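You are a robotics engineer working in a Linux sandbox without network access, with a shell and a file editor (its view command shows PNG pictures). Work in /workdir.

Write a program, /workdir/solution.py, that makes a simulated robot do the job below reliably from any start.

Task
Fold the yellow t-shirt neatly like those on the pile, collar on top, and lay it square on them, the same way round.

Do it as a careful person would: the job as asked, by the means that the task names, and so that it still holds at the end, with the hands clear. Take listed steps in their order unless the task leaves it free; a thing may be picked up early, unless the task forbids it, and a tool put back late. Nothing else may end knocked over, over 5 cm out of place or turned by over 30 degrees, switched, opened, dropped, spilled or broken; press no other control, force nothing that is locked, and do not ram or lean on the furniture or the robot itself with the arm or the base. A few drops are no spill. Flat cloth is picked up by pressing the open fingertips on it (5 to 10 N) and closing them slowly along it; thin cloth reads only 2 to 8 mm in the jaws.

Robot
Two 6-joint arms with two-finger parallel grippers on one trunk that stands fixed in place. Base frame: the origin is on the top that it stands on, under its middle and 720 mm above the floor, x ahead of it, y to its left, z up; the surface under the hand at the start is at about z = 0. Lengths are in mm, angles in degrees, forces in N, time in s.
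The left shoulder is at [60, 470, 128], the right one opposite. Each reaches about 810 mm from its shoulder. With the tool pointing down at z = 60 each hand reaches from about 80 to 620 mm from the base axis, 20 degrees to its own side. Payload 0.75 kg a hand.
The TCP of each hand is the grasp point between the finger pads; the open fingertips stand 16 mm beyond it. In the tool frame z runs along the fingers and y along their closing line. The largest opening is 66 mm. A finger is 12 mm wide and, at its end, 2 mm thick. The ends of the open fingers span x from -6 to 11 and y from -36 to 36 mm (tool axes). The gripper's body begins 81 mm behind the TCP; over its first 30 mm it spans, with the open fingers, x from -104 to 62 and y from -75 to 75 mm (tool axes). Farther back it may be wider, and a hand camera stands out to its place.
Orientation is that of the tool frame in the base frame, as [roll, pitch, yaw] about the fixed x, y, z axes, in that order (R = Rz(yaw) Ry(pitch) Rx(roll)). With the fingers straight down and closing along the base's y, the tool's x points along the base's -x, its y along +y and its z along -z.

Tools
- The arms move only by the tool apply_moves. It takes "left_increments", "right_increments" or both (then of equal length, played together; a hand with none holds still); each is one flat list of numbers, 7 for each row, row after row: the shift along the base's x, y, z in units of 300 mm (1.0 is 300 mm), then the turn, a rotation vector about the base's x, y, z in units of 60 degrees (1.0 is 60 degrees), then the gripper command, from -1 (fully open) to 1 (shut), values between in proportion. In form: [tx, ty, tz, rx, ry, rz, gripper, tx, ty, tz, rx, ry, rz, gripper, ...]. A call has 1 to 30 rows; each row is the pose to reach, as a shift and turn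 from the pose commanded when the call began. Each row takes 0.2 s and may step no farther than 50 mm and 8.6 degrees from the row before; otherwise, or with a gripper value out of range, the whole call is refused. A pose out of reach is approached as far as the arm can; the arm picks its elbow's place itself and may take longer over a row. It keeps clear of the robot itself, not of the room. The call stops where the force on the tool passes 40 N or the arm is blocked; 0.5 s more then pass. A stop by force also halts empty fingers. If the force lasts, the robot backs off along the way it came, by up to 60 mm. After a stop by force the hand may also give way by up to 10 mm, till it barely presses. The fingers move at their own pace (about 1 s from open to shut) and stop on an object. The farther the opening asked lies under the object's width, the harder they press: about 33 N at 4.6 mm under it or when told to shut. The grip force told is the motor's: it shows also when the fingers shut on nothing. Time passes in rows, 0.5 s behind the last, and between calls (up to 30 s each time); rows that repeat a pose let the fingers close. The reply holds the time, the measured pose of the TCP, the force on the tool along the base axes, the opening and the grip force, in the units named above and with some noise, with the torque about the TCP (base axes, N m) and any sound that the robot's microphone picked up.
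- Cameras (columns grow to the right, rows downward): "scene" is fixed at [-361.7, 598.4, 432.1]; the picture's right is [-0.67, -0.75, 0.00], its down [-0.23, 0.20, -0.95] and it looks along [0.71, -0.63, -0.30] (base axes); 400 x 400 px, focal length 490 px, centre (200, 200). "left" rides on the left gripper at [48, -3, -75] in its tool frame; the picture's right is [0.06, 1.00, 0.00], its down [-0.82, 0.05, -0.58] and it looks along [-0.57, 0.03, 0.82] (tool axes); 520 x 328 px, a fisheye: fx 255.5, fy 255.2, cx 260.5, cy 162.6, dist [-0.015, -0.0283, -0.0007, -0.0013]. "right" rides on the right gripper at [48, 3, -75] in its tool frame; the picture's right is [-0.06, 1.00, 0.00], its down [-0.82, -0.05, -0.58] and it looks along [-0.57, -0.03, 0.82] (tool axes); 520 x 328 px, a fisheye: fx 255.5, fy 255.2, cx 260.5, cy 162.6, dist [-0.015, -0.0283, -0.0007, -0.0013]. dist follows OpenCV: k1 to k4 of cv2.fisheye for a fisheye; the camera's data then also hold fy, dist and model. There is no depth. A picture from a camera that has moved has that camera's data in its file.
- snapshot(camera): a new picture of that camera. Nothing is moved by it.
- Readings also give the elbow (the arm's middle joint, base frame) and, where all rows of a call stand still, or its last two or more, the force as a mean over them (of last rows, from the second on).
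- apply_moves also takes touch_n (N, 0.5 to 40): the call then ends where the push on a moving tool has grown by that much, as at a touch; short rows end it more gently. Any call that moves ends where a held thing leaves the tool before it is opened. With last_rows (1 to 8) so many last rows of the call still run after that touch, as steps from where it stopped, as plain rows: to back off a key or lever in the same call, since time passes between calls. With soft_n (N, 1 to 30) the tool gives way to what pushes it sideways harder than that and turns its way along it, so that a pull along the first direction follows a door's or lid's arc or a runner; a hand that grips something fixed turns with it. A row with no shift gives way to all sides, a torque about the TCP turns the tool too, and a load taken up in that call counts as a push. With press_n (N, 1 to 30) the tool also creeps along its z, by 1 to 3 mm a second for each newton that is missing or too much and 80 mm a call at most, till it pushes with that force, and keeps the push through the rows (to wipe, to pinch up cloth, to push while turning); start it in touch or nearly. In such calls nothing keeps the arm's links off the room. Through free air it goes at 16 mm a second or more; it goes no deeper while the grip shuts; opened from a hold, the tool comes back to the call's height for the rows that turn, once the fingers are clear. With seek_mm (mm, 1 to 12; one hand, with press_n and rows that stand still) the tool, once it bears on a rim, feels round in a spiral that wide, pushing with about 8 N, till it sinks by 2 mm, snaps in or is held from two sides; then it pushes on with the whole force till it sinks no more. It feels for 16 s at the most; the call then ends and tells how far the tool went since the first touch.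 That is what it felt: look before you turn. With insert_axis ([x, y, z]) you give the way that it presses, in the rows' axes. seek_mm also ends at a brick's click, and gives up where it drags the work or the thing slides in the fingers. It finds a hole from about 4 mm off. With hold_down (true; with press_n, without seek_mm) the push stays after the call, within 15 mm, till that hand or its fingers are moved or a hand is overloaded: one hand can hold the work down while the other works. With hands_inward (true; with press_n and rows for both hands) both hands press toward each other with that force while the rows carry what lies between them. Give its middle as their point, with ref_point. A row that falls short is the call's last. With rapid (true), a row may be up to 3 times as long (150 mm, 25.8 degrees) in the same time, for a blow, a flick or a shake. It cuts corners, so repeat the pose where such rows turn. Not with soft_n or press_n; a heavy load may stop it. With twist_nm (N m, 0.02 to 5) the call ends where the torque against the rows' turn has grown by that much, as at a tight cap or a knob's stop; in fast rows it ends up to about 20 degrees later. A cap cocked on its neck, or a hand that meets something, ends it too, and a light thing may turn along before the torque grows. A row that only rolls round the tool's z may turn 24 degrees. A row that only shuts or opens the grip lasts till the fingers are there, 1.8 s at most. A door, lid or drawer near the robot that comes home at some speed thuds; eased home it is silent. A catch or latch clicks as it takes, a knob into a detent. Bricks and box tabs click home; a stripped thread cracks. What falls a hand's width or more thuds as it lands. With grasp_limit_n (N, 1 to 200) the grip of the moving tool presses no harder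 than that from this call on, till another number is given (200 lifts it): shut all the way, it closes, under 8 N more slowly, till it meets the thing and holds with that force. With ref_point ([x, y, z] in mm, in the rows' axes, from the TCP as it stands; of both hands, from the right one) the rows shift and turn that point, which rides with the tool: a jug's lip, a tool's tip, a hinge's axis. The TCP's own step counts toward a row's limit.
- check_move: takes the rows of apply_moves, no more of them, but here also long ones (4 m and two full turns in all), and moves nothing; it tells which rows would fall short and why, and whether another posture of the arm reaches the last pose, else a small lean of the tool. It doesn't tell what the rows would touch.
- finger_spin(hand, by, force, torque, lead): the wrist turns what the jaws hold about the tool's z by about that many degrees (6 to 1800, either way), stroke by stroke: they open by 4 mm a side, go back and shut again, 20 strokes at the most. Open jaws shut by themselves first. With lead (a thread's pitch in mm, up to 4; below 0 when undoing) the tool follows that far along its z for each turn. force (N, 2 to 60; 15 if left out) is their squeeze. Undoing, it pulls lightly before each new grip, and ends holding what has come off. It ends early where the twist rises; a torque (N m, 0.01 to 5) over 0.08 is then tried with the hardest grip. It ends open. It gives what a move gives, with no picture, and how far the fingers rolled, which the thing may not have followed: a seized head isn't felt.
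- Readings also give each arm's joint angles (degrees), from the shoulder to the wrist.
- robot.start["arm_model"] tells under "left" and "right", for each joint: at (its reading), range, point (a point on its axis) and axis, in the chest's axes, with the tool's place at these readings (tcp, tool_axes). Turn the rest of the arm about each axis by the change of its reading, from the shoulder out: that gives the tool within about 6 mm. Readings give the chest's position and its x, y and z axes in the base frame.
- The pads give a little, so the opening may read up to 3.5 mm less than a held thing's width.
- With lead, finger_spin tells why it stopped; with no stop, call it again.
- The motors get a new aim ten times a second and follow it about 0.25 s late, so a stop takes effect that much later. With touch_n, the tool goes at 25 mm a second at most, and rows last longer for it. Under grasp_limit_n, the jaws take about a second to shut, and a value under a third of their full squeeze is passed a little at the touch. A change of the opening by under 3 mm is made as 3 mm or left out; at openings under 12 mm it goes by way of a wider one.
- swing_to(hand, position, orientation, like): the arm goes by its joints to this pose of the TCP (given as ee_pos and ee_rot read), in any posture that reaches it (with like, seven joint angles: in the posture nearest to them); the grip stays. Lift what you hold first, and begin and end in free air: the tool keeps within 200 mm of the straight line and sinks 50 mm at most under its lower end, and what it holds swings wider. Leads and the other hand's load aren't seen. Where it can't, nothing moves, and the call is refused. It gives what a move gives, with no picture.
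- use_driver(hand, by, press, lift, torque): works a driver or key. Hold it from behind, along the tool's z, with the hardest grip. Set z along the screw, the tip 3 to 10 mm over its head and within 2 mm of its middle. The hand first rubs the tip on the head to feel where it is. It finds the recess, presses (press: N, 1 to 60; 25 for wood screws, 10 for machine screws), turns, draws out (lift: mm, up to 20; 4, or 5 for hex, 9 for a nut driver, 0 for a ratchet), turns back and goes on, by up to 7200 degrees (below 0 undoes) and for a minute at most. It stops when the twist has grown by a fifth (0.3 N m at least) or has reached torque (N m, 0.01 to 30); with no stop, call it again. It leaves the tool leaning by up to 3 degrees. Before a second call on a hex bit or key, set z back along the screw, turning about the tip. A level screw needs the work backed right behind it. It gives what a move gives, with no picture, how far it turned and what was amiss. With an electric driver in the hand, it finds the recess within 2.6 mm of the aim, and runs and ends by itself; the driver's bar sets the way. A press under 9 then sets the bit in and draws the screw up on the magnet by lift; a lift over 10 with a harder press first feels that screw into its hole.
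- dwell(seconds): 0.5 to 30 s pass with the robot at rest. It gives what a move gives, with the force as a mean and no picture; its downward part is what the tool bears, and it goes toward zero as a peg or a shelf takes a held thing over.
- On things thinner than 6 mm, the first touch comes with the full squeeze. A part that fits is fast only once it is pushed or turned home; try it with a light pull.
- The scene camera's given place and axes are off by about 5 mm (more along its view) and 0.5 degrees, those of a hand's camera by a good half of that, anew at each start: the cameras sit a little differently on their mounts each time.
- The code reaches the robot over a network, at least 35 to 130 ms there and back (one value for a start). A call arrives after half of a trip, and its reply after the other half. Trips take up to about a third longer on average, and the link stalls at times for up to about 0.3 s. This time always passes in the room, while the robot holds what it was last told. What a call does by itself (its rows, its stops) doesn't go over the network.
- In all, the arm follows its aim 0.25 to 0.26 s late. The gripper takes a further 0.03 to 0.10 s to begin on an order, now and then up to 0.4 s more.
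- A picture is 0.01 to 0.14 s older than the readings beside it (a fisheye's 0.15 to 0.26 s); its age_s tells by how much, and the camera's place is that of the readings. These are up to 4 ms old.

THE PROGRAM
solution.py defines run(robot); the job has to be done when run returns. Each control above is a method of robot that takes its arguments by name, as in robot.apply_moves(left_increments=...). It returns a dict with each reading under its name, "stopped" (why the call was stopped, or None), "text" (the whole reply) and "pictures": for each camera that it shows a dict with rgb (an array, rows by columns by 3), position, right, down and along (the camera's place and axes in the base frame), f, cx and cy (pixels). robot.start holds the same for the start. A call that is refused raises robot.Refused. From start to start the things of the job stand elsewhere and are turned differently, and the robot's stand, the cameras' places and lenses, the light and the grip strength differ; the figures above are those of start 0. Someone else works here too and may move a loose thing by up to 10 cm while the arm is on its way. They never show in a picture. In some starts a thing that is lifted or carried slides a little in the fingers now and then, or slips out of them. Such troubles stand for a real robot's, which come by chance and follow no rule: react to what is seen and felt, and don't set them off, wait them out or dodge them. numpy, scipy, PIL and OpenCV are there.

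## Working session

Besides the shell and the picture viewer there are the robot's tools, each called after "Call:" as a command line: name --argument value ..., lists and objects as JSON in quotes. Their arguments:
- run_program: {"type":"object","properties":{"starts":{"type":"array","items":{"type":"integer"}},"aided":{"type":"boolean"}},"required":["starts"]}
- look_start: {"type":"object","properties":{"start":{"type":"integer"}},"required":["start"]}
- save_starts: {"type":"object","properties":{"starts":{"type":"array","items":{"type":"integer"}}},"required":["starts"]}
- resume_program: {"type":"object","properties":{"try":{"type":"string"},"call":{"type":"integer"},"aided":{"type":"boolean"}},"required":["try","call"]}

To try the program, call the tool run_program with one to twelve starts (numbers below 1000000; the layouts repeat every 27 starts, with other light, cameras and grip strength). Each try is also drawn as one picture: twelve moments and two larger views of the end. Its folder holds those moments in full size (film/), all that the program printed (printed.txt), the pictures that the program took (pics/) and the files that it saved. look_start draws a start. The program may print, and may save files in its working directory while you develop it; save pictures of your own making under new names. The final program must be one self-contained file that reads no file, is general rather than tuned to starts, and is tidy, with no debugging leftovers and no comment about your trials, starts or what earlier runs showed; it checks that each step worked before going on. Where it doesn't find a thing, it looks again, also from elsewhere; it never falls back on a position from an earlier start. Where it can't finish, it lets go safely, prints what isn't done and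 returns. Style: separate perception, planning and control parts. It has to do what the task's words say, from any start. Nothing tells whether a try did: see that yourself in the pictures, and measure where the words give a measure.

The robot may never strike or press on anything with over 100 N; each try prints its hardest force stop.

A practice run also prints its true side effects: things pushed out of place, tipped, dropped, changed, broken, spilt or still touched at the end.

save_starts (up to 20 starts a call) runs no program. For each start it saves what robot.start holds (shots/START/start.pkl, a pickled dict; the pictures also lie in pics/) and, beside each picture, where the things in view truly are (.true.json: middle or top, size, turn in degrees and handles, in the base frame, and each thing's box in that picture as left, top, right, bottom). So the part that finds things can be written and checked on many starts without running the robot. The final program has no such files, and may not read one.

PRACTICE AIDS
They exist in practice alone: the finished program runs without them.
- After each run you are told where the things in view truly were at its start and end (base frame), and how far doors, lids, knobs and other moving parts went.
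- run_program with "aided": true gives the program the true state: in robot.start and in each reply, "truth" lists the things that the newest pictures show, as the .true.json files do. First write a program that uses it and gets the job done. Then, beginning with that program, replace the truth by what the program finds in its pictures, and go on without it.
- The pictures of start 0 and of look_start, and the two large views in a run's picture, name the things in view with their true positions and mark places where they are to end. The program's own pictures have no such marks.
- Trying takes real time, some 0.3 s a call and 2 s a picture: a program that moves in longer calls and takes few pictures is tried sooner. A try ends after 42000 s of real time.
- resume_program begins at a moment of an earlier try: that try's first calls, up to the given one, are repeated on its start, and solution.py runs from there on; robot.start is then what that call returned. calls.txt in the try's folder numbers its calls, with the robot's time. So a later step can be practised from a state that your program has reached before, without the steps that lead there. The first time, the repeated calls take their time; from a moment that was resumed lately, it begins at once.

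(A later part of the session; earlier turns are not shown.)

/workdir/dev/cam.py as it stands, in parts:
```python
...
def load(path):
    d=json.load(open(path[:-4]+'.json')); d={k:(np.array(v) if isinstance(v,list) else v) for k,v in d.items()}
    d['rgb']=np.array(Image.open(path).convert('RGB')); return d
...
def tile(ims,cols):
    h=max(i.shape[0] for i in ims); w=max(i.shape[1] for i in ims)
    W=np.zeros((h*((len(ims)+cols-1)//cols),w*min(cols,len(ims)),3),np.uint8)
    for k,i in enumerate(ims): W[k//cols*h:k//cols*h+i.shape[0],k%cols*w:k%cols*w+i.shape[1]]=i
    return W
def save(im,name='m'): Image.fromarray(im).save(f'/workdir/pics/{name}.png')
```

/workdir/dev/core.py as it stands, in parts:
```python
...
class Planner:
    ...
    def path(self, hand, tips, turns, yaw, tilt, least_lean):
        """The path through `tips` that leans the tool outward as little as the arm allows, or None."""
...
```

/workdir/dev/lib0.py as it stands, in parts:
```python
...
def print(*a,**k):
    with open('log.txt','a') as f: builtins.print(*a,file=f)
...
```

```bash
cd /workdir; cat src/e_control.py
```

```text
# ---------------------------------------------------------------------------
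# Control
# ---------------------------------------------------------------------------

# Camera stations of both hands: fingertips, outward lean, spin.
LOOK = [(((420, 200, 370), 25, 160), ((420, -150, 350), 28, 160)),
        (((220, 190, 300), 15, 150), ((170, -200, 310), 15, 150)),
        (((440, 100, 360), 35, 125), ((440, -120, 370), 35, 125))]
LOOK_AGAIN = [(((330, 120, 360), 25, 160), ((330, -150, 350), 25, 160)),
              (((400, 200, 280), 0, 90), ((400, -170, 280), 0, 90))]
SURVEY = [(((420, 130, 180), 35, 90), ((420, -150, 180), 35, 90)),
          (((400, 200, 200), 0, 0), ((400, -170, 200), 0, 0)),
          (((410, 190, 250), 10, -80), ((410, -170, 250), 10, -80))]

ROW_SHIFT, ROW_TURN, CALL_ROWS = 46.0, 8.0, 30
PINCH_OPENING = 46.0
PRESS_DEPTH = 5.0
HOLDING_WIDTH = 1.0


def tcp(links):
    return links.tip - TCP_TO_TIP * links.tool[..., 2]


class Hands:
    """Moves both arms along joint paths, pinches and releases, and takes pictures."""

    def __init__(self, robot, room):
        self.robot, self.room, self.reading = robot, room, robot.start
        self.arms = {hand: Arm(hand) for hand in HANDS}
        self.planner = Planner(self.arms, room)
        self.aims = {hand: self.joints(hand) for hand in HANDS}
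        self.openings = dict.fromkeys(HANDS, FULL_OPENING)
        self.adrift = set(HANDS)

    def joints(self, hand):
        mirror = -SIDE[hand]
        return np.delete(self.reading[hand + "_joint angles"], 2) * [mirror, 1, 1, mirror, 1, mirror]

    def tip(self, hand):
        return self.arms[hand].links(self.joints(hand)).tip

    def holding(self, hand):
        return self.reading[hand + "_grip_width"] > HOLDING_WIDTH

    def play(self, rows):
        """Send rows of joint angles, in as many calls as they need."""
        while len(next(iter(rows.values()))):
            increments = {}
            for hand, joints in rows.items():
                origin, links = forward(hand, self.aims[hand]), forward(hand, joints[:CALL_ROWS])
                grip = np.full(len(links.tip), 1.0 - 2.0 * self.openings[hand] / FULL_OPENING)
                increments[hand] = np.c_[(tcp(links) - tcp(origin)) / 300.0,
                                         rotation_between(origin.tool, links.tool) / 60.0, grip]
            turned = np.max([length(values[:, 3:6]) for values in increments.values()], 0) * 60.0
            count = np.argmax(np.r_[turned, 180.0] > 170.0)
            self.reading = self.robot.apply_moves(**{hand + "_increments": values[:count].ravel().tolist()
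                                                     for hand, values in increments.items()})
            for hand, joints in rows.items():
                self.aims[hand] = joints[count - 1]
                if self.reading["stopped"] or length(self.tip(hand) - self.arms[hand].links(self.aims[hand]).tip) > 70:
                    self.aims.update({hand: self.joints(hand) for hand in rows})
                    self.adrift.update(rows)
                    raise Setback(self.reading["stopped"] or f"the {hand} hand fell short")
            rows = {hand: joints[count:] for hand, joints in rows.items()}

    def follow(self, paths, paces=ROW_SHIFT, wait_before=0, wait_after=0):
        """Go from the present aims along joint paths of equal length."""
        paths = {hand: np.vstack([self.aims[hand], joints]) for hand, joints in paths.items()}
        needs = []
        for hand, joints in paths.items():
            links = forward(hand, joints)
            needs += [length(np.diff(tcp(links), axis=0)) / np.minimum(paces, ROW_SHIFT),
                      length(rotation_between(links.tool[:-1], links.tool[1:])) / ROW_TURN]
        clock = np.r_[0.0, np.cumsum(np.max(needs, 0) + 1e-6)]
        ticks = np.linspace(0.0, clock[-1], int(np.ceil(clock[-1])) + 1)[1:]
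        ticks = np.r_[[0.0] * wait_before, ticks, [clock[-1]] * wait_after]
        self.play({hand: np.stack([np.interp(ticks, clock, column) for column in joints.T], -1)
                   for hand, joints in paths.items()})

    def travel(self, goals, descents=None):
        """Go through free air with open hands, and let the arms come to rest."""
        paths, room_left = self.planner.travel(self.aims, goals)
        if room_left < 0.0 and len(goals) == 2:
            for order in itertools.permutations(HANDS):
                halfway = {**self.aims, order[0]: goals[order[0]]}
                if min(self.planner.travel(self.aims, {order[0]: goals[order[0]]})[1],
                       self.planner.travel(halfway, goals)[1]) > room_left:
                    self.travel({order[0]: goals[order[0]]})
                    paths, _ = self.planner.travel(self.aims, goals)
                    break
        if descents:
            paths = {hand: np.vstack([joints, np.linspace(goals[hand], descents[hand], 5)])
                     for hand, joints in paths.items()}
        self.openings.update(dict.fromkeys(goals, FULL_OPENING))
        self.follow(paths, wait_after=3)

    def bend_elbows(self):
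        """Get a stretched arm to bend the usual way: with the wrist at its limit it cannot bend the other."""
        for hand in HANDS:
            joints = self.aims[hand].copy()
            if joints[2] < 20.0:
                joints[2], joints[4] = max(joints[2], 11.2), 126.0
                self.follow({hand: np.linspace(joints, joints + [0, -15, 30, 0, 0, 0], 10)}, 20.0)

    def anchor(self):
        """Tell the robot the aims outright, where its own may have come to differ from them."""
        for hand in sorted(self.adrift):
            links = forward(hand, self.aims[hand])
            angles = Rotation.from_matrix(links.tool).as_euler("xyz", degrees=True)
            self.reading = self.robot.swing_to(hand=hand, position=tcp(links).tolist(), orientation=angles.tolist(),
                                               like=list(self.reading[hand + "_joint angles"]))
        self.adrift.clear()

    def view(self, hand):
        return View(self.arms[hand], self.robot.snapshot(camera=hand)["pictures"][hand], self.joints(hand))

    def views(self, stations):
        views = []
        for station in stations:
            self.travel({hand: self.arms[hand].joints(*view_pose(hand, *pose)) for hand, pose in zip(HANDS, station)})
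            views += [self.view(hand) for hand in HANDS]
        self.anchor()
        return views

    def pinch(self, poses, outline):
        """Look closely, press the open fingertips on the cloth and shut them. Returns the corrections."""
        hovers = {hand: self.arms[hand].joints(tip + HOVER * UP, tool) for hand, (tip, tool) in poses.items()}
        self.travel({hand: joints - [0, 8, 0, 0, 0, 0] for hand, joints in hovers.items()}, hovers)
        shifts, lags, goals = {}, {}, {}
        for hand, (tip, _) in poses.items():
            shifts[hand] = at_height(outline.shift_in(self.view(hand), tip[:2]), 0.0)
            lags[hand] = self.tip(hand) - (tip + HOVER * UP)
            goals[hand] = tip + shifts[hand] - lags[hand] - PRESS_DEPTH * UP
            self.openings[hand] = PINCH_OPENING
        heights, paces = np.array([25.0, 12.0, 0.0]), np.array([25.0, 13.0, 12.0])
        for _ in range(4):
            self.follow({hand: self.arms[hand].joints(goals[hand] + heights[:, None] * UP, tool)
                         for hand, (_, tool) in poses.items()}, paces)
            held_up = {hand: (self.tip(hand) - goals[hand] - lags[hand])[2] for hand in poses}
            if min(held_up.values()) > 0.5 * PRESS_DEPTH:
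                break
            for hand in poses:
                goals[hand] = goals[hand] - (PRESS_DEPTH - held_up[hand]) * UP
            heights, paces = np.zeros(1), 12.0
        self.openings.update(dict.fromkeys(poses, 0.0))
        self.play({hand: self.aims[hand][None] for hand in poses})
        if not all(self.holding(hand) for hand in poses):
            raise Setback("the fingers caught no cloth")
        return shifts

    def carry(self, plan, outline):
        """Pinch the cloth, take it along the planned paths, and let go before their last leg."""
        shifts = self.pinch({hand: (path.tips[0], path.tools[0]) for hand, path in plan.paths.items()}, outline)
        paths = {hand: self.arms[hand].joints(path.tips + shifts[hand], path.tools)
                 for hand, path in plan.paths.items()}
        for first, last in zip(plan.rests, plan.rests[1:]):
            releasing = last == plan.rests[-1]
            if releasing:
                self.openings.update(dict.fromkeys(paths, PINCH_OPENING))
            self.follow({hand: joints[first + 1:last + 1] for hand, joints in paths.items()},
                        plan.paces[first:last], wait_before=int(releasing))
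            if not all(self.holding(hand) for hand in paths):
                raise Setback("the cloth slipped out of the fingers")

    def upright(self, hand, height):
        """Joint angles that put the hand at a height over its spot, as upright as it can stand there."""
        links = self.arms[hand].links(self.aims[hand])
        tip = at_height(links.tip[:2], height + self.room.surface(links.tip[:2], 40.0))
        toward = outward(hand, tip)
        tools = tool_axes(toward - self.aims[hand][5], Planner.LEANS[:, None] * unit(toward))
        usable = self.planner.feasible(hand, tip, tools)
        return self.arms[hand].joints(tip, tools[usable.argmax()]) if usable.any() else self.aims[hand]

    def let_go(self):
        """Put down whatever the hands hold and lift them clear."""
        shut = [hand for hand in HANDS if self.openings[hand] == 0.0]
        high = [hand for hand in shut if self.holding(hand) and self.tip(hand)[2] > 90.0]
        if high:
            self.follow({hand: np.linspace(self.aims[hand], self.upright(hand, 70.0), 20) for hand in high})
        self.openings.update(dict.fromkeys(shut, PINCH_OPENING))
        self.follow({hand: self.aims[hand] - np.linspace(0.0, 8.0 * (self.tip(hand)[2] < 150.0), 5)[:, None]
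                     * [0, 1, 0, 0, 0, 0] for hand in HANDS}, wait_before=1)
```

```bash
cd /workdir; cat src/f_job.py; cat dev/build.py
```

```text
# ---------------------------------------------------------------------------
# The job
# ---------------------------------------------------------------------------

STEP_LIMIT = 24
FITS = 6.0
FRONT_SEAM = 0.02


class Job:
    """Looks at the shirt, decides on the next step and has the hands do it."""

    def __init__(self, robot):
        self.room = Room()
        self.hands = Hands(robot, self.room)
        self.reference = self.placement = None
        self.expected = []
        self.dragged = None

    def survey(self):
        self.hands.bend_elbows()
        views = self.hands.views(LOOK + LOOK_AGAIN + SURVEY)
        calibrate(self.hands.arms, views)
        self.reference = table_texture(views)
        self.room.walls = find_walls(views)
        self.room.pile, self.room.pile_top = find_pile(views)
        self.placement = choose_placement(self.room, self.room.pile.width)

    def views(self, stations):
        views = self.hands.views(stations)
        for view in views:
            register(view, self.reference)
        return views

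    def look(self, height):
        views = self.views(LOOK)
        try:
            outline = Outline(views, height)
            if outline.hidden < 0.02:
                return outline
        except Setback:
            pass
        return Outline(views + self.views(LOOK_AGAIN), height)

    def attempt(self, outline, options):
        """Carry out the first of the options, pairs of corners and ways, that the hands can reach."""
        for corners, ways in options:
            try:
                plan = self.hands.planner.carry(corners, ways)
            except Setback:
                continue
            self.hands.carry(plan, outline)
            return corners, ways
        raise Unreachable("the hands cannot reach the shirt as it lies")

    def drag(self, outline, corners=None):
        """Hang the shirt from one corner and trail it out on the table."""
        def awkwardness(corner):
            return corner.angle + 0.8 * abs(wrap(outward("left", outline.centre) - corner.inward))

        options = (({hand: inset(corner)},
                    {hand: dragging(self.room, inset(corner), corner.inward + 180.0 + swerve, self.DRAG_TURN + more)})
                   for hand in HANDS[:1] for corner in corners or sorted(outline.corners(), key=awkwardness)
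                   for swerve in (0.0, -45.0, 45.0, -90.0, 90.0) for more in (0.0, 360.0, -360.0))
        _, ways = self.attempt(outline, options)
        self.dragged = ways["left"][-1].point

    def lay_by_side(self, outline, sleeve, hem):
        """Hold the shirt by a sleeve and the hem corner under it, and lay it flat in its place."""
        starts = {"left": inset(sleeve), "right": inset(hem)}
        ends = {"left": inset(self.placement.corner(SLEEVE, SLEEVE_INWARD, 1)),
                "right": inset(self.placement.corner(HEM, HEM_INWARD, 1))}
        toward = heading(ends["left"].point - ends["right"].point) - 90.0
        self.attempt(outline, ((starts, laying(self.room, starts, ends, toward, SIDE_HANG, drag))
                               for drag in (40.0, 20.0, 0.0, -30.0)))

    def lay_by_ends(self, outline, first, second, gap):
        """Hold the shirt by two corners so far apart, and lay it out across the table."""
        first, second = sorted([inset(first), inset(second)], key=lambda corner: -corner.point[1])
        starts = {"left": first, "right": second}
        middle = np.array([min(self.room.wall_distance(np.zeros(2) + [300.0, 0.0]) + 220.0, 570.0), 70.0])
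        ends = {hand: Corner(middle + [0.0, SIDE[hand] * (gap / 2 - PINCH_DEPTH)], -105.0 * SIDE[hand], 90.0)
                for hand in HANDS}
        self.attempt(outline, [(starts, laying(self.room, starts, ends, 0.0, 300.0, 40.0))])

    def side_pairs(self, shape, outline):
        """The sleeves that lie free together with the hem corner under them, nearest first."""
        pairs = [(free_corner(shape, outline, SLEEVE, SLEEVE_INWARD, side),
                  free_corner(shape, outline, HEM, HEM_INWARD, side)) for side in (1, -1)]
        return sorted((pair for pair in pairs if all(pair)), key=lambda pair: pair[0].point[0] + pair[1].point[0])

    def spread(self, outline, dragged):
        """Take the next step toward a shirt that lies flat."""
        shape = fit_shape(outline, 1)
        if shape.misfit(outline) < FITS:
            for sleeve, hem in self.side_pairs(shape, outline):
                try:
                    return self.lay_by_side(outline, sleeve, hem)
                except Unreachable:
                    continue
        if dragged is not None:
            corners = outline.corners()
            apex = min(corners, key=lambda corner: length(corner.point - dragged))
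            tail = max(corners, key=lambda corner: length(corner.point - apex.point))
            hem = self.hem_under(outline, apex)
            try:
                if hem is not None:
                    return self.lay_by_side(outline, apex, hem)
            except Unreachable:
                pass
            try:
                return self.lay_by_ends(outline, apex, tail, min(length(tail.point - apex.point), 470.0))
            except Unreachable:
                pass
        self.drag(outline)

    def fold_side(self, outline, shape, side):
        corners = {"left": shape.corner(SLEEVE, SLEEVE_INWARD, side), "right": shape.corner(HEM, HEM_INWARD, side)}
        corners = {hand: inset(outline.corner_near(*corner[:2])) for hand, corner in corners.items()}
        fold = (90.0 - 90.0 * side, self.room.pile.width / 2 + 2.0)
        ways = {hand: folding(corner.point, shape.frame.place(folded(shape.frame.local(corner.point), [fold])), 3.0)
                for hand, corner in corners.items()}
        self.expected = [Shape(shape.frame.centre, shape.frame.heading, shape.folds + [fold]), shape]
        self.attempt(outline, [(corners, ways)])

    def end_corners(self, outline, box, end):
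        """The two corners at one end of a folded shirt, keyed by the side they are on."""
        return {side: outline.corner_near(box.place([side * box.width / 2, end * box.length / 2]),
                                          box.heading + 180.0 * (end > 0) + 45.0 * side * -end, 60.0)
                for side in (1, -1)}

    def fold_half(self, outline, shape):
        box = Box.around(outline.points, shape.frame.heading)
        starts, ends = self.end_corners(outline, box, self.FOLD_END), self.end_corners(outline, box, -self.FOLD_END)
        options = []
        for side in (1, -1):
            sides = {"left": side, "right": -side}
            options.append(({hand: inset(starts[side]) for hand, side in sides.items()},
                            {hand: folding(inset(starts[side]).point, inset(ends[side]).point, 6.0)
                             for hand, side in sides.items()}))
        half = (90.0 * self.FOLD_END, -7.0 * self.FOLD_END)
        self.expected = [Shape(shape.frame.centre, shape.frame.heading, shape.folds + [half]), shape]
        self.attempt(outline, options)

    def stack(self, outline, shape):
        box = Box.around(outline.points, shape.frame.heading + 180.0 * (self.FOLD_END > 0))
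        pile = self.room.pile
        target = Box(pile.centre, pile.heading, box.width, box.length)
        options = []
        if self.TWO_HANDS:
            corners = self.end_corners(outline, box, 1)
            flip = self.FOLD_END
            starts = {"left": inset(corners[-flip], 18.0), "right": inset(corners[flip], 18.0)}
            ends = {hand: Corner(target.place(box.local(corner.point) * [flip, 1]),
                                 target.heading + flip * wrap(corner.inward - box.heading), 90.0)
                    for hand, corner in starts.items()}
            hang = box.length / 2 + np.mean([box.local(corner.point)[1] for corner in starts.values()])
            options += [(starts, laying(self.room, starts, ends, target.heading, hang, drag)) for drag in (15.0, -10.0)]
        along = np.arange(box.length / 2, 0.0, -1.0)
        neck = along[np.argmax(outline.distance(box.place(np.c_[0 * along, along])) < 0)] - 12.0
        starts = {"right": Corner(box.place([0.0, neck]), box.heading + 90.0, 180.0)}
        ends = {"right": Corner(target.place([0.0, neck]), target.heading + 90.0 * self.FOLD_END, 180.0)}
        options.append((starts, laying(self.room, starts, ends, target.heading, box.length / 2 + neck, 15.0)))
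        self.attempt(outline, options)
        self.stacked = True

    def recognise(self, outline):
        """The shirt's shape if it lies as expected after the last step, as before it, or flat."""
        shapes = [shape.fitted(outline) for shape in self.expected]
        shapes = [fit for fit, shape in zip(shapes, self.expected) if fit.misfit(outline) < FITS
                  and np.abs(np.subtract(fit.folds, shape.folds)).max(initial=0.0) < 25.0]
        if shapes:
            return shapes[0]
        shape = fit_shape(outline, 0)
        return shape if shape.misfit(outline) < FITS else None

    def face_up(self, outline, shape):
        top = shape.frame.place([0.0, COLLAR[1]])
        return neckline_strength(outline.views, "yellow", top, shape.frame.heading, 3.0) > FRONT_SEAM

    def step(self):
        outline = self.look(3.0 + 1.5 * len(self.expected[0].folds) if self.expected else 3.0)
        shape = self.recognise(outline)
        dragged, self.dragged, self.expected = self.dragged, None, [shape] if shape else []
        if shape is None:
            self.spread(outline, dragged)
        elif not shape.folds and self.face_up(outline, shape):
            self.expected = []
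            pairs = self.side_pairs(shape, outline)
            self.lay_by_side(outline, *pairs[0])
        elif len(shape.folds) < 2:
            self.fold_side(outline, shape, 1 - 2 * len(shape.folds))
        elif len(shape.folds) == 2:
            self.fold_half(outline, shape)
        else:
            self.stack(outline, shape)

import glob,sys
src=''.join(open(f).read() for f in sorted(glob.glob('/workdir/src/[a-y]_*.py')))
open('/workdir/dev/core.py','w').write(src)
if len(sys.argv)>1:
    open('/workdir/solution.py','w').write(src+(open('/workdir/src/z_'+sys.argv[1]+'.py').read() if sys.argv[1]!='final' else ''))
```

```bash
cd /workdir; ls runs | head -80; ls pics | tail -50; ls runs/013_start0 | head -30; cat dev/t1.py; cat dev/mock.py
```

```text
002_start1
004_start0
005_start0
006_start0
007_start0
008_start0
009_start0
010_start0
011_start1
011_start2
011_start3
011_start6
012_start0
012_start1
012_start11
012_start13
012_start17
012_start19
012_start2
012_start20
012_start26
012_start4
012_start6
012_start9
013_start1
013_start13
013_start17
013_start19
013_start2
013_start20
013_start22
013_start25
013_start4
013_start6
013_start7
013_start9
014_start13
015_start22
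016_start0
016_start10
016_start14
016_start15
016_start17
016_start2
016_start21
016_start22
016_start3
016_start4
016_start5
016_start6
a.png
b.png
m.png
scenes.png
import sys; sys.path.insert(0,'/workdir/dev')
from core import *
import pickle,glob,time,json
from cam import tile,save
np.set_printoptions(precision=1,suppress=True,linewidth=200)
def jr(h,r):
    q=np.array(r[h+'_joint angles'])[[0,1,3,4,5,6]]; s=-SIDE[h]; return q*[s,1,1,s,1,s]
def disp(a): return np.ascontiguousarray(a[::-1,::-1])
def px(p): c=to_cells(p); return (int(511-c[1]),int(419-c[0]))
def mosaic(views,h=0):
    P=at_height(GRID,h); acc=0;tot=0
    for v in views:
        rgb,o=v.sample(P,v.picture['rgb'],v.open); w=(v.weight(P)**2*(o>.99))[...,None]; acc=acc+rgb*w; tot=tot+w
    return disp((acc/(tot+1e-9)).astype(np.uint8))
if __name__=='__main__':
  ims=[]
  for r in sorted(glob.glob('/workdir/runs/016_*')):
    L=pickle.load(open(r+'/log.pkl','rb')); st=int(r.split('start')[1])
    arms={h:Arm(h) for h in HANDS}; t=time.time()
    V=[View(arms[e['cam']],e['pic'],jr(e['cam'],e['read'])) for e in L if e['cam']!='scene' and e['tag']=='survey']
    calibrate(arms,V); t1=time.time()-t
    pile,z=find_pile(V); n,d=find_walls(V); o=Outline(V,3.)
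    T=list({(x['name'],x['centre'][2]):x for e in L for x in e['truth']}.values()); T.sort(key=lambda x:x['name'][0]!='y')
    tp=max([x for x in T if x['name'][0]=='f'],key=lambda x:x['centre'][2])
    ref=table_texture(V); B=[View(arms[e['cam']],e['pic'],jr(e['cam'],e['read'])) for e in L if e['tag']=='back']
    for b in B: register(b,ref)
    print(st,f'{t1:.0f}s {time.time()-t:.0f}s pile err',pile.centre-tp['centre'][:2],round(pile.heading-tp['yaw']-90,1),np.array(pile[2:]),z,'wall',d[[50,95,5]],'z',arms['left'].errors[8].round(1),arms['right'].errors[8].round(1),'play',np.std([v.play for v in V],0),B[0].play)
    pickle.dump((arms,V,pile,z,(n,d)),open(f'/tmp/cal_{st}.pkl','wb'))
    im=mosaic(V,3)
    for p in o.points: cv2.circle(im,px(p),0,(255,0,255))
    for c in o.corners(): cv2.line(im,px(c.point),px(c.point+30*unit(c.inward)),(0,0,255)); cv2.putText(im,str(int(c.angle)),px(c.point-15*unit(c.inward)),0,.3,(255,255,255))
    for p in T[0]['own_corners']+[T[0]['neck']]: cv2.circle(im,px(p[:2]),2,(255,255,255))
    cv2.polylines(im,[np.array([px(p) for p in pile.place(np.array([[1,1],[1,-1],[-1,-1],[-1,1]])*[pile.width/2,pile.length/2])])],True,(255,255,0))
    ims.append(im[:,40:-40])
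  save(tile(ims,4),'a')
"""kinematics-only stand-in for dry runs"""
import sys,pickle,json,runpy,os; sys.path.insert(0,'/workdir/dev')
import numpy as np
from scipy.spatial.transform import Rotation as Rot
import mo
class Mock:
    class Refused(Exception): pass
    def __init__(s,i,truths=()):
        s.start=pickle.load(open(f'/workdir/shots/{i}/start.pkl','rb')); s.start['truth']=json.load(open(f'/workdir/shots/{i}/pics/000_scene.true.json'))['things']
        s.cur={k:v for k,v in s.start.items() if k!='pictures'}; s.truths=list(truths)
    def apply_moves(s,**a):
        r=dict(s.cur)
        for h in mo.H:
            if h+'_increments' not in a: continue
            M=np.array(a[h+'_increments']).reshape(-1,7); assert len(M)<=30
            p0=np.array(r[h+'_ee_pos']);R0=mo.R_of(r[h+'_ee_rot']); pp,RR=p0,R0
            for m in M:
                p=p0+m[:3]*300; R=Rot.from_rotvec(m[3:6]*60,degrees=True).as_matrix()@R0
                assert np.linalg.norm(p-pp)<50 and mo.turn(R,RR)<8.6,(np.linalg.norm(p-pp),mo.turn(R,RR))
                q,mg=mo.ik(h,p,R)
                if mg<-4: print('margin',h,p.round(),None if q is None else q.round(),round(mg))
                pp,RR=p,R
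            r[h+'_ee_pos']=p.tolist(); r[h+'_ee_rot']=Rot.from_matrix(R).as_euler('xyz',degrees=True).tolist()
            if q is not None: r[h+'_joint angles']=q.tolist()
        r['time_s']=round(r['time_s']+.2*len(M)+.6,1); s.cur=r; return r
    def snapshot(s,camera):
        t=s.truths.pop(0) if s.truths else None
        return dict(pictures={camera:None},truth=[dict(name='y',own_corners=t,centre=np.mean(t,0),neck=[0,0,0],lies_open=0,top_z=0)] if t else [])ls: cannot access 'runs/013_start0': No such file or directory
```

View /workdir/start0/pics/000_scene.png

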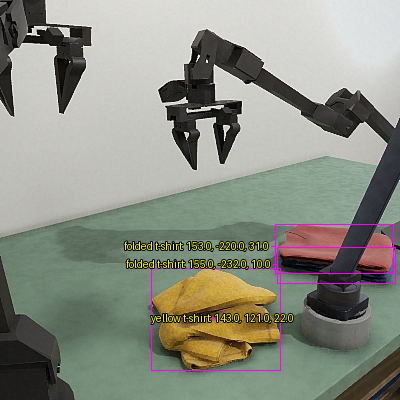

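```bash
cd /workdir; ls runs/013_start1 runs/013_start1/pics | head -70; cat dev/exp13.py; cat dev/cam.py; cat dev/ov.py
```

```text
runs/013_start1:
calls.txt
film
film.png
log.pkl
log.txt
pics
printed.txt
solution.py

runs/013_start1/pics:
000_left.json
000_left.png
000_right.json
000_right.png
000_scene.json
000_scene.png
006_scene.json
006_scene.png
008_scene.json
008_scene.png
009_right.json
009_right.png
import sys; sys.path.insert(0,'/workdir/dev')
from mo import *
def look(A,tag):
    A.travel({'left':view('left',[470,170,400],48),'right':view('right',[470,-170,400],48)},hold=2)
    A.snap('left',tag);A.snap('right',tag);A.snap('scene',tag)
def lay(A,ends,yaws,length,dx,drag,gap):
    """ends: final xy of the line's middle ; dx: +1 away from the robot, -1 toward"""
    def w(x,z): return {h:(np.array([x,ends[1]+SG[h]*gap/2,z]),ori(yaws[h])) for h in H}
    x1=ends[0]; x0=x1-dx*(length+drag-40)
    up={h:(A.tip(h)*[1,1,0]+[0,0,120],None) for h in H}
    W=[up,w(x0,length+30)]
    A.follow({h:[k[h] for k in W] for h in H},hold=2)
    A.snap('scene','hang')
    W=[w(x0+dx*50,length-20),w(x1-dx*drag,50),w(x1,12)]
    A.follow({h:[k[h] for k in W] for h in H},step=[30,35,30])
    A.grip(H,30)
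    A.follow({h:[(A.tip(h)+[0,0,90],None)] for h in H})
def run(robot):
    A=Hands(robot); k=layout(robot); A.unlock('right')
    Y=[t for t in robot.start['truth'] if t['name'][0]=='y'][0]
    c=np.array(Y['centre'])[:2]
    p=np.array(Y['own_corners'][3] if k%3!=2 else Y['corners'][0])[:2]
    d=(c-p)/np.linalg.norm(c-p); p=p+14*d
    R=ori(*grasp_pose('left',p,ang(d)))
    A.travel({'left':(P3(p,90),R),'right':view('right',[400,-200,250],30,0)})
    A.pinch({'left':(p,R)})
    A.follow({'left':[(P3(p+[20,0],200),R),(np.array([400,100,530]),ori(-90))]},hold=2)
    A.snap('scene','hang1')
    L=530-min(q[2] for q in A.Y['own_corners'])
    A.follow({'left':[(np.array([400,150,L-20]),ori(-90)),(np.array([400,300,L-170]),ori(-90))]},step=30)
    A.snap('scene','tail');A.snap('right','tail')
    oc=np.array(A.Y['own_corners']); i=np.argmax(np.linalg.norm(oc-A.tip('left'),axis=1)); t=oc[i,:2]
    d=A.tip('left')[:2]-t; d/=np.linalg.norm(d); t=t+16*d
    R=ori(*grasp_pose('right',t,ang(d)))
    A.travel({'right':(P3(t,70),R)},hold=1); A.snap('right','above')
    A.pinch({'right':(t,R)}); A.snap('right','pinched')
    gap=L-25; print('gap',gap)
    lay(A,[610,0],{'left':-90,'right':90},290,1,50,gap)
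    look(A,'U2')
    oc=np.array(A.Y['own_corners'])[:,:2]; c=np.array(A.Y['centre'])[:2]
    a=1 if i>1 else i; sl=2 if a==1 else 3
    T={}
    for h,j in (('right',a),('left',sl)):
        d=(c-oc[j])/np.linalg.norm(c-oc[j]); q=oc[j]+16*d
        T[h]=(q,ori(*grasp_pose(h,q,ang(d))))
    A.travel({h:(P3(q,70),R) for h,(q,R) in T.items()},hold=1);A.snap('left','above')
    A.pinch(T); A.snap('left','pinched')
    if k%2: lay(A,[300,40],{'left':-35,'right':35},370,-1,20,310)
    else: lay(A,[640,20],{'left':-35,'right':35},370,1,40,310)
    look(A,'U3')
import numpy as np, cv2, json
from PIL import Image
def load(path):
    d=json.load(open(path[:-4]+'.json')); d={k:(np.array(v) if isinstance(v,list) else v) for k,v in d.items()}
    d['rgb']=np.array(Image.open(path).convert('RGB')); return d
def axes(p): return np.array([p['right'],p['down'],p['along']],float)
def project(p,X):
    c=(np.asarray(X,float)-p['position'])@axes(p).T
    if p.get('model')=='fisheye':
        r=np.hypot(c[...,0],c[...,1])+1e-9; th=np.arctan2(r,c[...,2]); k=p['dist']; t2=th*th
        d=th*(1+t2*(k[0]+t2*(k[1]+t2*(k[2]+t2*k[3]))))
        d=np.where(th<1.3,d,1e3)
        return np.stack([p['cx']+p['f']*d*c[...,0]/r,p['cy']+p['fy']*d*c[...,1]/r],-1)
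    z=np.maximum(c[...,2],1e-3)
    return np.stack([p['cx']+p['f']*c[...,0]/z,p['cy']+p['f']*c[...,1]/z],-1)
def rays(p,uv):
    uv=np.asarray(uv,float); x=(uv[...,0]-p['cx'])/p['f']; y=(uv[...,1]-p['cy'])/p.get('fy',p['f'])
    if p.get('model')=='fisheye':
        d=np.hypot(x,y)+1e-9; th=d.copy(); k=p['dist']
        for _ in range(12):
            t2=th*th; th=d/(1+t2*(k[0]+t2*(k[1]+t2*(k[2]+t2*k[3]))))
        c=np.stack([np.sin(th)*x/d,np.sin(th)*y/d,np.cos(th)],-1)
    else:
        c=np.stack([x,y,np.ones_like(x)],-1); c/=np.linalg.norm(c,axis=-1,keepdims=True)
    return c@axes(p)
def onplane(p,uv,z=0):
    d=rays(p,uv); return p['position']+d*((z-p['position'][2])/d[...,2])[...,None]
def ortho(p,z=0,x=(-150,750),y=(-600,600),s=2.,img=None):
    X,Y=np.meshgrid(np.arange(x[1],x[0],-s),np.arange(y[1],y[0],-s),indexing='ij')
    uv=project(p,np.stack([X,Y,np.full_like(X,z)],-1)).astype(np.float32)
    return cv2.remap(p['rgb'] if img is None else img,uv[...,0],uv[...,1],cv2.INTER_CUBIC if img is None else cv2.INTER_LINEAR)
def grid(im,x=(-150,750),y=(-600,600),s=2.):
    im=im.copy()
    for gx in range(-1000,1000,100):
        for gy in range(-1000,1000,100):
            c=(int((y[1]-gy)/s),int((x[1]-gx)/s)); cv2.drawMarker(im,c,(0,0,255) if gx and gy else (255,255,255),cv2.MARKER_CROSS,5,1)
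    return im
def mark(im,P,col=(255,0,255),x=(-150,750),y=(-600,600),s=2.,txt=None):
    for i,q in enumerate(P):
        c=(int((y[1]-q[1])/s),int((x[1]-q[0])/s)); cv2.circle(im,c,3,col,1)
        if txt: cv2.putText(im,txt[i],(c[0]+4,c[1]),0,.35,col)
    return im
def tile(ims,cols):
    h=max(i.shape[0] for i in ims); w=max(i.shape[1] for i in ims)
    W=np.zeros((h*((len(ims)+cols-1)//cols),w*min(cols,len(ims)),3),np.uint8)
    for k,i in enumerate(ims): W[k//cols*h:k//cols*h+i.shape[0],k%cols*w:k%cols*w+i.shape[1]]=i
    return W
def save(im,name='m'): Image.fromarray(im).save(f'/workdir/pics/{name}.png')
import sys,pickle,glob; sys.path.insert(0,'/workdir/dev')
from cam import *
def ov(run,tag,cam,x=(100,760),y=(-400,400),s=2.,last=True):
    L=[e for e in pickle.load(open(run+'/log.pkl','rb')) if e['tag']==tag and e['cam']==cam]
    if not L: return None
    e=L[-1 if last else 0]; p={k:(np.array(v) if isinstance(v,list) else v) for k,v in e['pic'].items()}
    im=grid(ortho(p,0,x,y,s),x,y,s)
    Y=[t for t in (e['truth'] or []) if t['name'][0]=='y']
    if Y: mark(im,Y[0]['own_corners']+[Y[0]['neck']],x=x,y=y,s=s,txt='0123n')
    cv2.putText(im,run.split('_')[-1]+' '+tag,(3,12),0,.45,(255,0,0)); return im
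if __name__=='__main__':
    ims=[ov(r,t,c) for r in sorted(glob.glob(f'/workdir/runs/{sys.argv[1]}_*')) for t in sys.argv[2].split(',') for c in sys.argv[3].split(',')]
    save(tile([i for i in ims if i is not None],int(sys.argv[4])))
```

```bash
cd /workdir; cat > /tmp/v1.py <<'E'
import sys,pickle,glob; sys.path.insert(0,'/workdir/dev')
from cam import *
ims=[]
for r in sorted(glob.glob('/workdir/runs/013_*'))[:6]:
    L=pickle.load(open(r+'/log.pkl','rb'))
    print(r,[(e['tag'],e['cam'][0]) for e in L])
    for tag in ('hang1','tail','U2','U3'):
        e=[e for e in L if e['tag']==tag and e['cam']=='scene']
        ims.append(cv2.resize(e[0]['pic']['rgb'],(300,300),interpolation=cv2.INTER_AREA) if e else np.zeros((300,300,3),np.uint8))
save(tile(ims,4),'a')
E
python3 /tmp/v1.py | head -2; python3 dev/ov.py 013 U2 left 4
```

```text
/workdir/runs/013_start1 [('hang1', 's'), ('tail', 's'), ('tail', 'r')]
/workdir/runs/013_start13 [('hang1', 's'), ('tail', 's'), ('tail', 'r'), ('above', 'r'), ('pinched', 'r'), ('hang', 's'), ('U2', 'l'), ('U2', 'r'), ('U2', 's')]
```

View /workdir/pics/a.png

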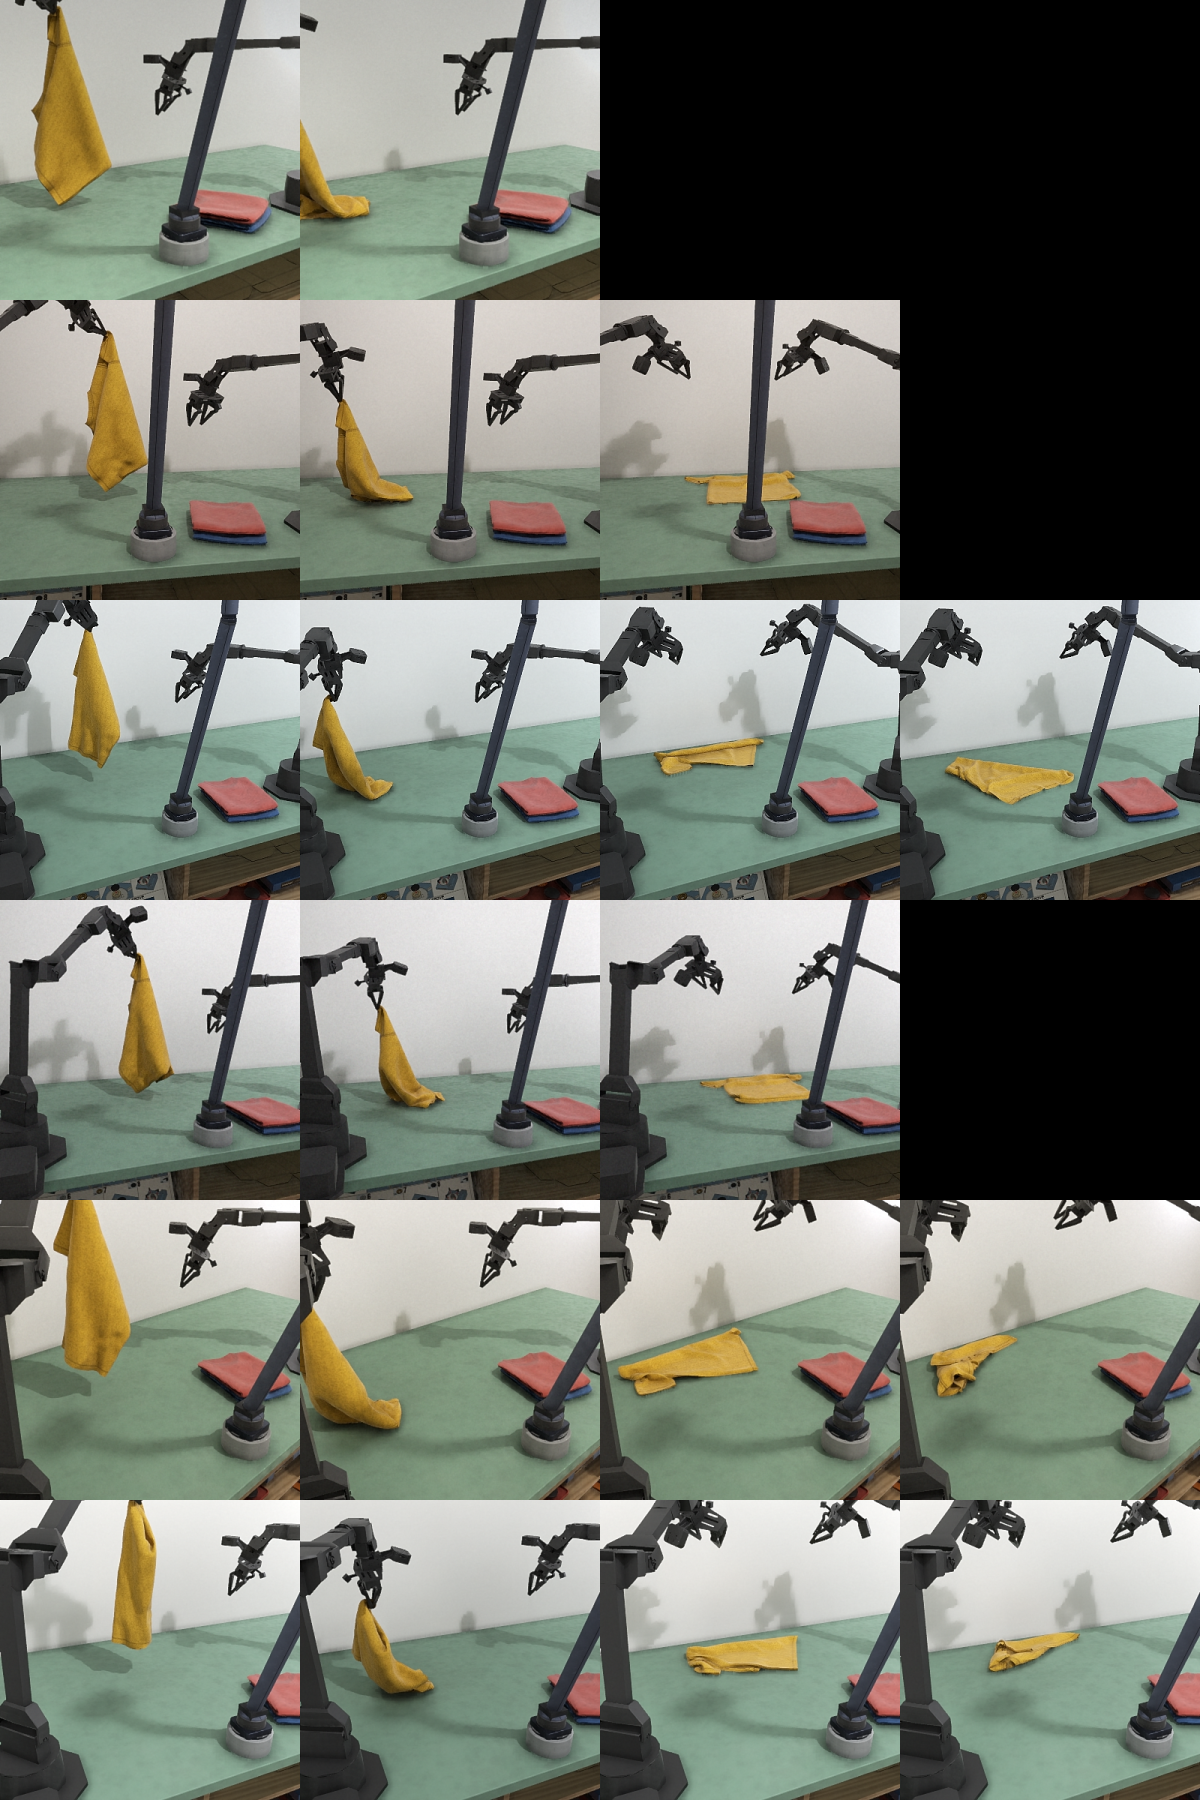

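View /workdir/pics/m.png

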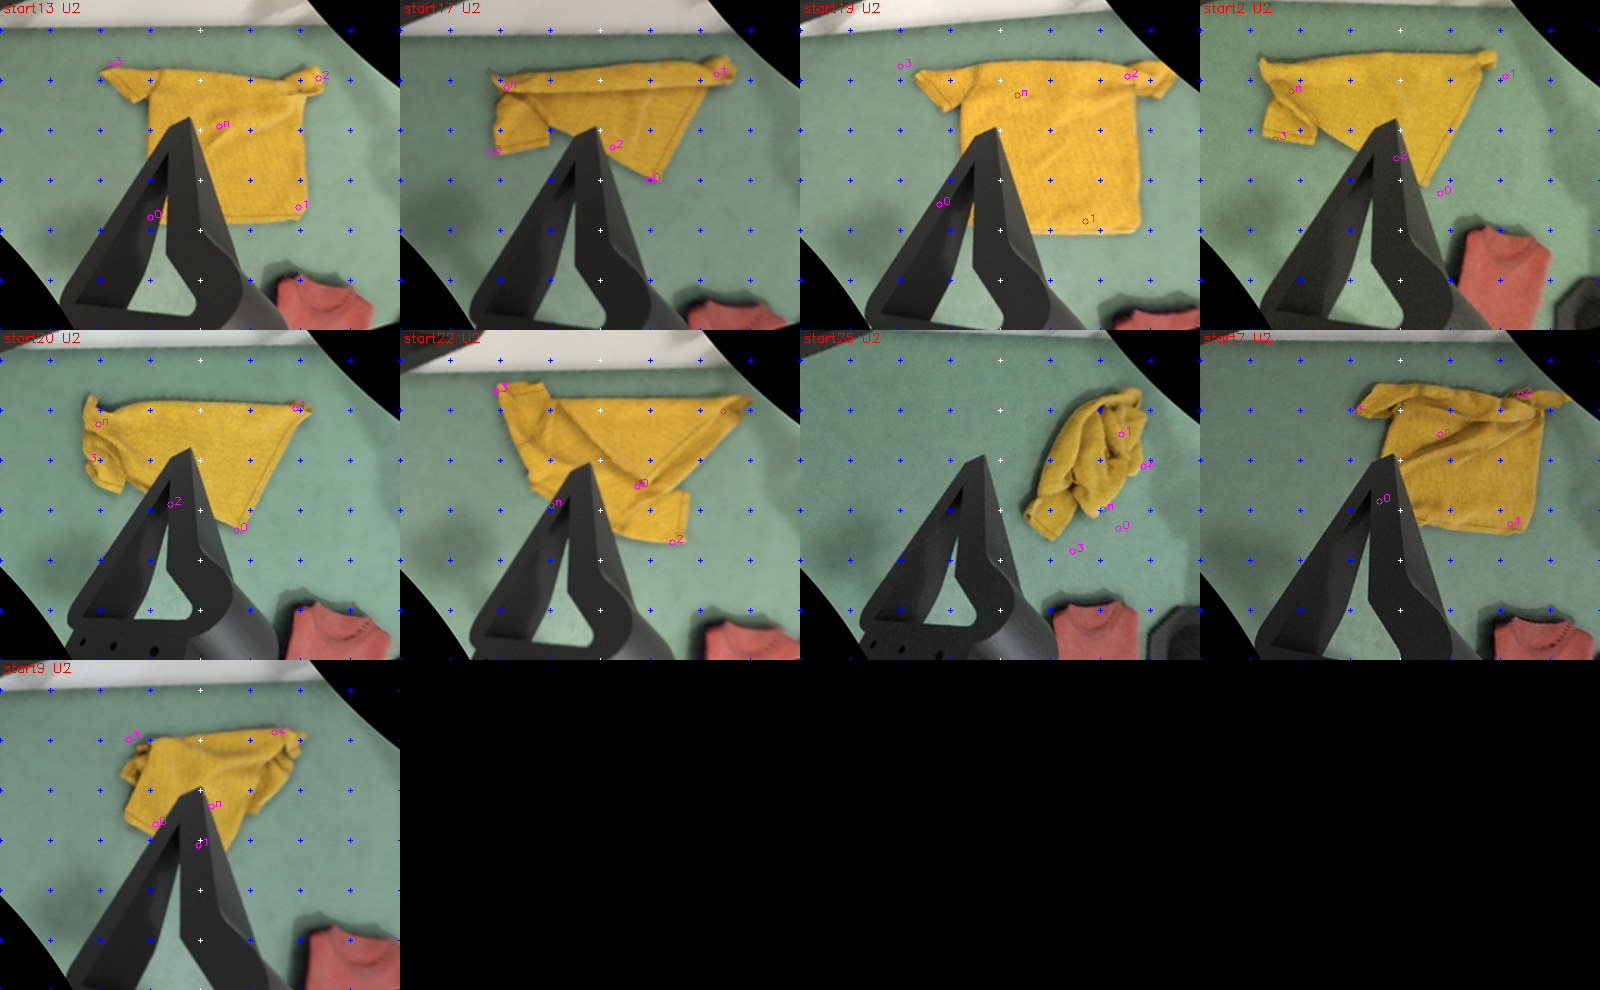

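```bash
cd /workdir; python3 - <<'E'
import pickle,numpy as np
s=pickle.load(open('shots/0/start.pkl','rb'))
print({k:(v if k not in('pictures','arm_model') else '...') for k,v in s.items()})
print({k:(v if k!='rgb' else v.shape) for k,v in s['pictures']['left'].items()})
L=pickle.load(open('runs/016_start0/log.pkl','rb'))
print(L[3]['truth'])
print(L[3]['read'].get('text'))
E
cat runs/016_start0/calls.txt | head -20 | cut -c1-200; cat solution.py | head -80
```

```text
{'stopped': None, 'text': 'time_s: 0.0\nleft_ee_pos: [271.8, 319.7, 349.8]\nleft_ee_rot: [179.4, -0.6, -180.0]\nleft_wrist_force: [-0.2, -0.1, -0.6]\nleft_wrist_torque: [0.01, 0.0, -0.01]\nleft_grip_width: 66.0\nleft_grasp_force: 0.1\nleft_joint angles: [35.5, -13.8, 0.0, 81.1, -0.2, 113.6, 35.4]\nleft_elbow: [49.0, 478.1, 433.8]\nright_ee_pos: [287.7, 3.9, 221.9]\nright_ee_rot: [-178.9, -0.6, -179.5]\nright_wrist_force: [-1.1, -0.5, -0.2]\nright_wrist_torque: [-0.06, 0.01, -0.01]\nright_grip_width: 66.0\nright_grasp_force: 0.1\nright_joint angles: [64.3, 50.1, 0.0, 10.7, 0.1, 120.5, 63.8]\nright_elbow: [176.2, -227.9, 274.9]\nchest position: [0.2, 0.1, 128.1]\nchest axes: [[1.0, 0.0, 0.0], [0.0, 1.0, 0.0], [0.0, 0.0, 1.0]]', 'time_s': 0.0, 'left_ee_pos': [271.8, 319.7, 349.8], 'left_ee_rot': [179.4, -0.6, -180.0], 'left_wrist_force': [-0.2, -0.1, -0.6], 'left_wrist_torque': [0.01, 0.0, -0.01], 'left_grip_width': 66.0, 'left_grasp_force': 0.1, 'left_joint angles': [35.5, -13.8, 0.0, 81.1, -0.2, 113.6, 35.4], 'left_elbow': [49.0, 478.1, 433.8], 'right_ee_pos': [287.7, 3.9, 221.9], 'right_ee_rot': [-178.9, -0.6, -179.5], 'right_wrist_force': [-1.1, -0.5, -0.2], 'right_wrist_torque': [-0.06, 0.01, -0.01], 'right_grip_width': 66.0, 'right_grasp_force': 0.1, 'right_joint angles': [64.3, 50.1, 0.0, 10.7, 0.1,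 120.5, 63.8], 'right_elbow': [176.2, -227.9, 274.9], 'chest position': [0.2, 0.1, 128.1], 'chest axes': [[1.0, 0.0, 0.0], [0.0, 1.0, 0.0], [0.0, 0.0, 1.0]], 'pictures': '...', 'arm_model': '...'}
{'position': array([224.7, 316.3, 425.8]), 'right': array([-0.0589,  0.9982,  0.0136]), 'down': array([0.8218, 0.0407, 0.5683]), 'along': array([ 0.5667,  0.0447, -0.8227]), 'f': 255.5, 'cx': 260.5, 'cy': 162.6, 'fy': 255.2, 'dist': array([-0.015 , -0.0283, -0.0007, -0.0013]), 'model': 'fisheye', 'age_s': 0.25, 'rgb': (328, 520, 3)}
[{'name': 'yellow t-shirt', 'centre': [143.0, 121.0, 22.0], 'corners': [[244.0, 167.0, 11.0], [72.0, 229.0, 5.0], [36.0, 89.0, 15.0], [160.0, 27.0, 17.0]], 'top_z': 65.0, 'own_corners': [[96.0, 91.0, 3.0], [146.0, 127.0, 2.0], [184.0, 64.0, 1.0], [84.0, 229.0, 1.0]], 'lies_open': 0.22, 'neck': [184.0, 162.0, 2.0]}]
None
1 2.0 s apply_moves
2 2.1 s snapshot
3 6.6 s apply_moves
4 6.7 s snapshot
5 6.8 s snapshot
6 8.3 s apply_moves
7 8.4 s snapshot
8 8.6 s snapshot
9 10.2 s apply_moves
10 10.4 s snapshot
11 10.5 s snapshot
12 12.2 s apply_moves
13 12.3 s snapshot
14 12.4 s snapshot
15 14.5 s apply_moves
16 14.6 s snapshot
17 14.8 s snapshot
18 16.7 s apply_moves
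19 16.8 s snapshot
20 17.0 s snapshot
import sys; sys.path.insert(0,'/workdir/dev')
from mo import *
class Pure(Hands):
    def rows(s,rows,**kw):
        N=max(len(L) for L in rows.values())
        rows={h:L+[L[-1]]*(N-len(L)) for h,L in rows.items()}
        for i in range(0,N,30):
            a={h+'_increments':[float(v) for p,R,g in L[i:i+30] for v in [*((p-s.p[h])/300),*(Rot.from_matrix(R@s.R[h].T).as_rotvec(degrees=True)/60),g]] for h,L in rows.items()}
            r=s.last=s.r.apply_moves(**a,**kw); s.n+=1
            s.mv.append(dict(tag=s.tag,cmd={h:L[i:i+30] for h,L in rows.items()},read={k:v for k,v in r.items() if k not in('pictures','truth')}))
            for h,L in rows.items(): s.p[h],s.R[h],s.g[h]=L[i:i+30][-1]
            if r['stopped'] or any('reach' in k for k in r):
                print(r['text'][-500:])
                for h in rows: s.p[h],s.R[h]=s.pos(h),s.rot(h)
                break
        pickle.dump(s.mv,open('mv.pkl','wb'))
        return r
SURVEY=[(((420,200,420),25,160),((420,-130,420),25,160)),
        (((450,140,400),42,150),((450,-120,400),42,150)),
        (((300,130,390),20,160),((300,-170,370),15,160)),
        (((210,190,300),15,150),((220,-210,300),15,150)),
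        (((400,200,300),0,90),((400,-170,300),0,90)),
        (((500,120,180),35,90),((500,-150,180),35,90)),
        (((450,200,200),0,0),((450,-170,200),0,0)),
        (((480,170,250),10,-80),((480,-170,250),10,-80))]
def run(robot):
    A=Pure(robot); A.mv=[]; A.tag='survey'; A.unlock('right'); rng=np.random.default_rng(int(robot.start['left_ee_pos'][0]*10))
    A.snap('scene','survey')
    for S in SURVEY:
        A.travel({h:view(h,*v) for h,v in zip(H,S)},hold=1)
        for h in H: A.snap(h,'survey')
    def touch(T):
        A.tag='hover'; A.travel({h:(P3(p,60),R) for h,(p,R) in T.items()},hold=1)
        for h in T: A.snap(h,'hover')
        A.tag='still'; A.rows({h:[(A.p[h],A.R[h],-1)] for h in T})
        for z in (20,8,2,-4,-10):
            A.tag=f'z{z}'; A.follow({h:[(P3(p,z),R)] for h,(p,R) in T.items()},step=20)
            if max(A.last[h+'_wrist_force'][2] for h in T)>18: break
        A.tag='up'; A.follow({h:[(P3(p,110),R)] for h,(p,R) in T.items()})
    for i in range(4):
        T={}
        for h in H:
            p=np.array([rng.uniform(380,600),SG[h]*rng.uniform(140,350)]); T[h]=(p,ori(*grasp_pose(h,p,rng.uniform(0,180),maxdev=90)))
        touch(T)
    for h,o in (H,H[::-1]):
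        A.tag='park'; A.travel({o:(np.array([400,SG[o]*420,250]),ori(0))})
        for i in range(2):
            a=np.radians(rng.uniform(45,60)); p=SH[h][:2]+rng.uniform(650,725)*np.array([np.cos(a),-SG[h]*np.sin(a)])
            touch({h:(p,ori(*grasp_pose(h,p,azim(h,p))))})
    A.tag='back'; A.travel({h:view(h,*v) for h,v in zip(H,SURVEY[0])},hold=1)
    for h in H: A.snap(h,'back')
```

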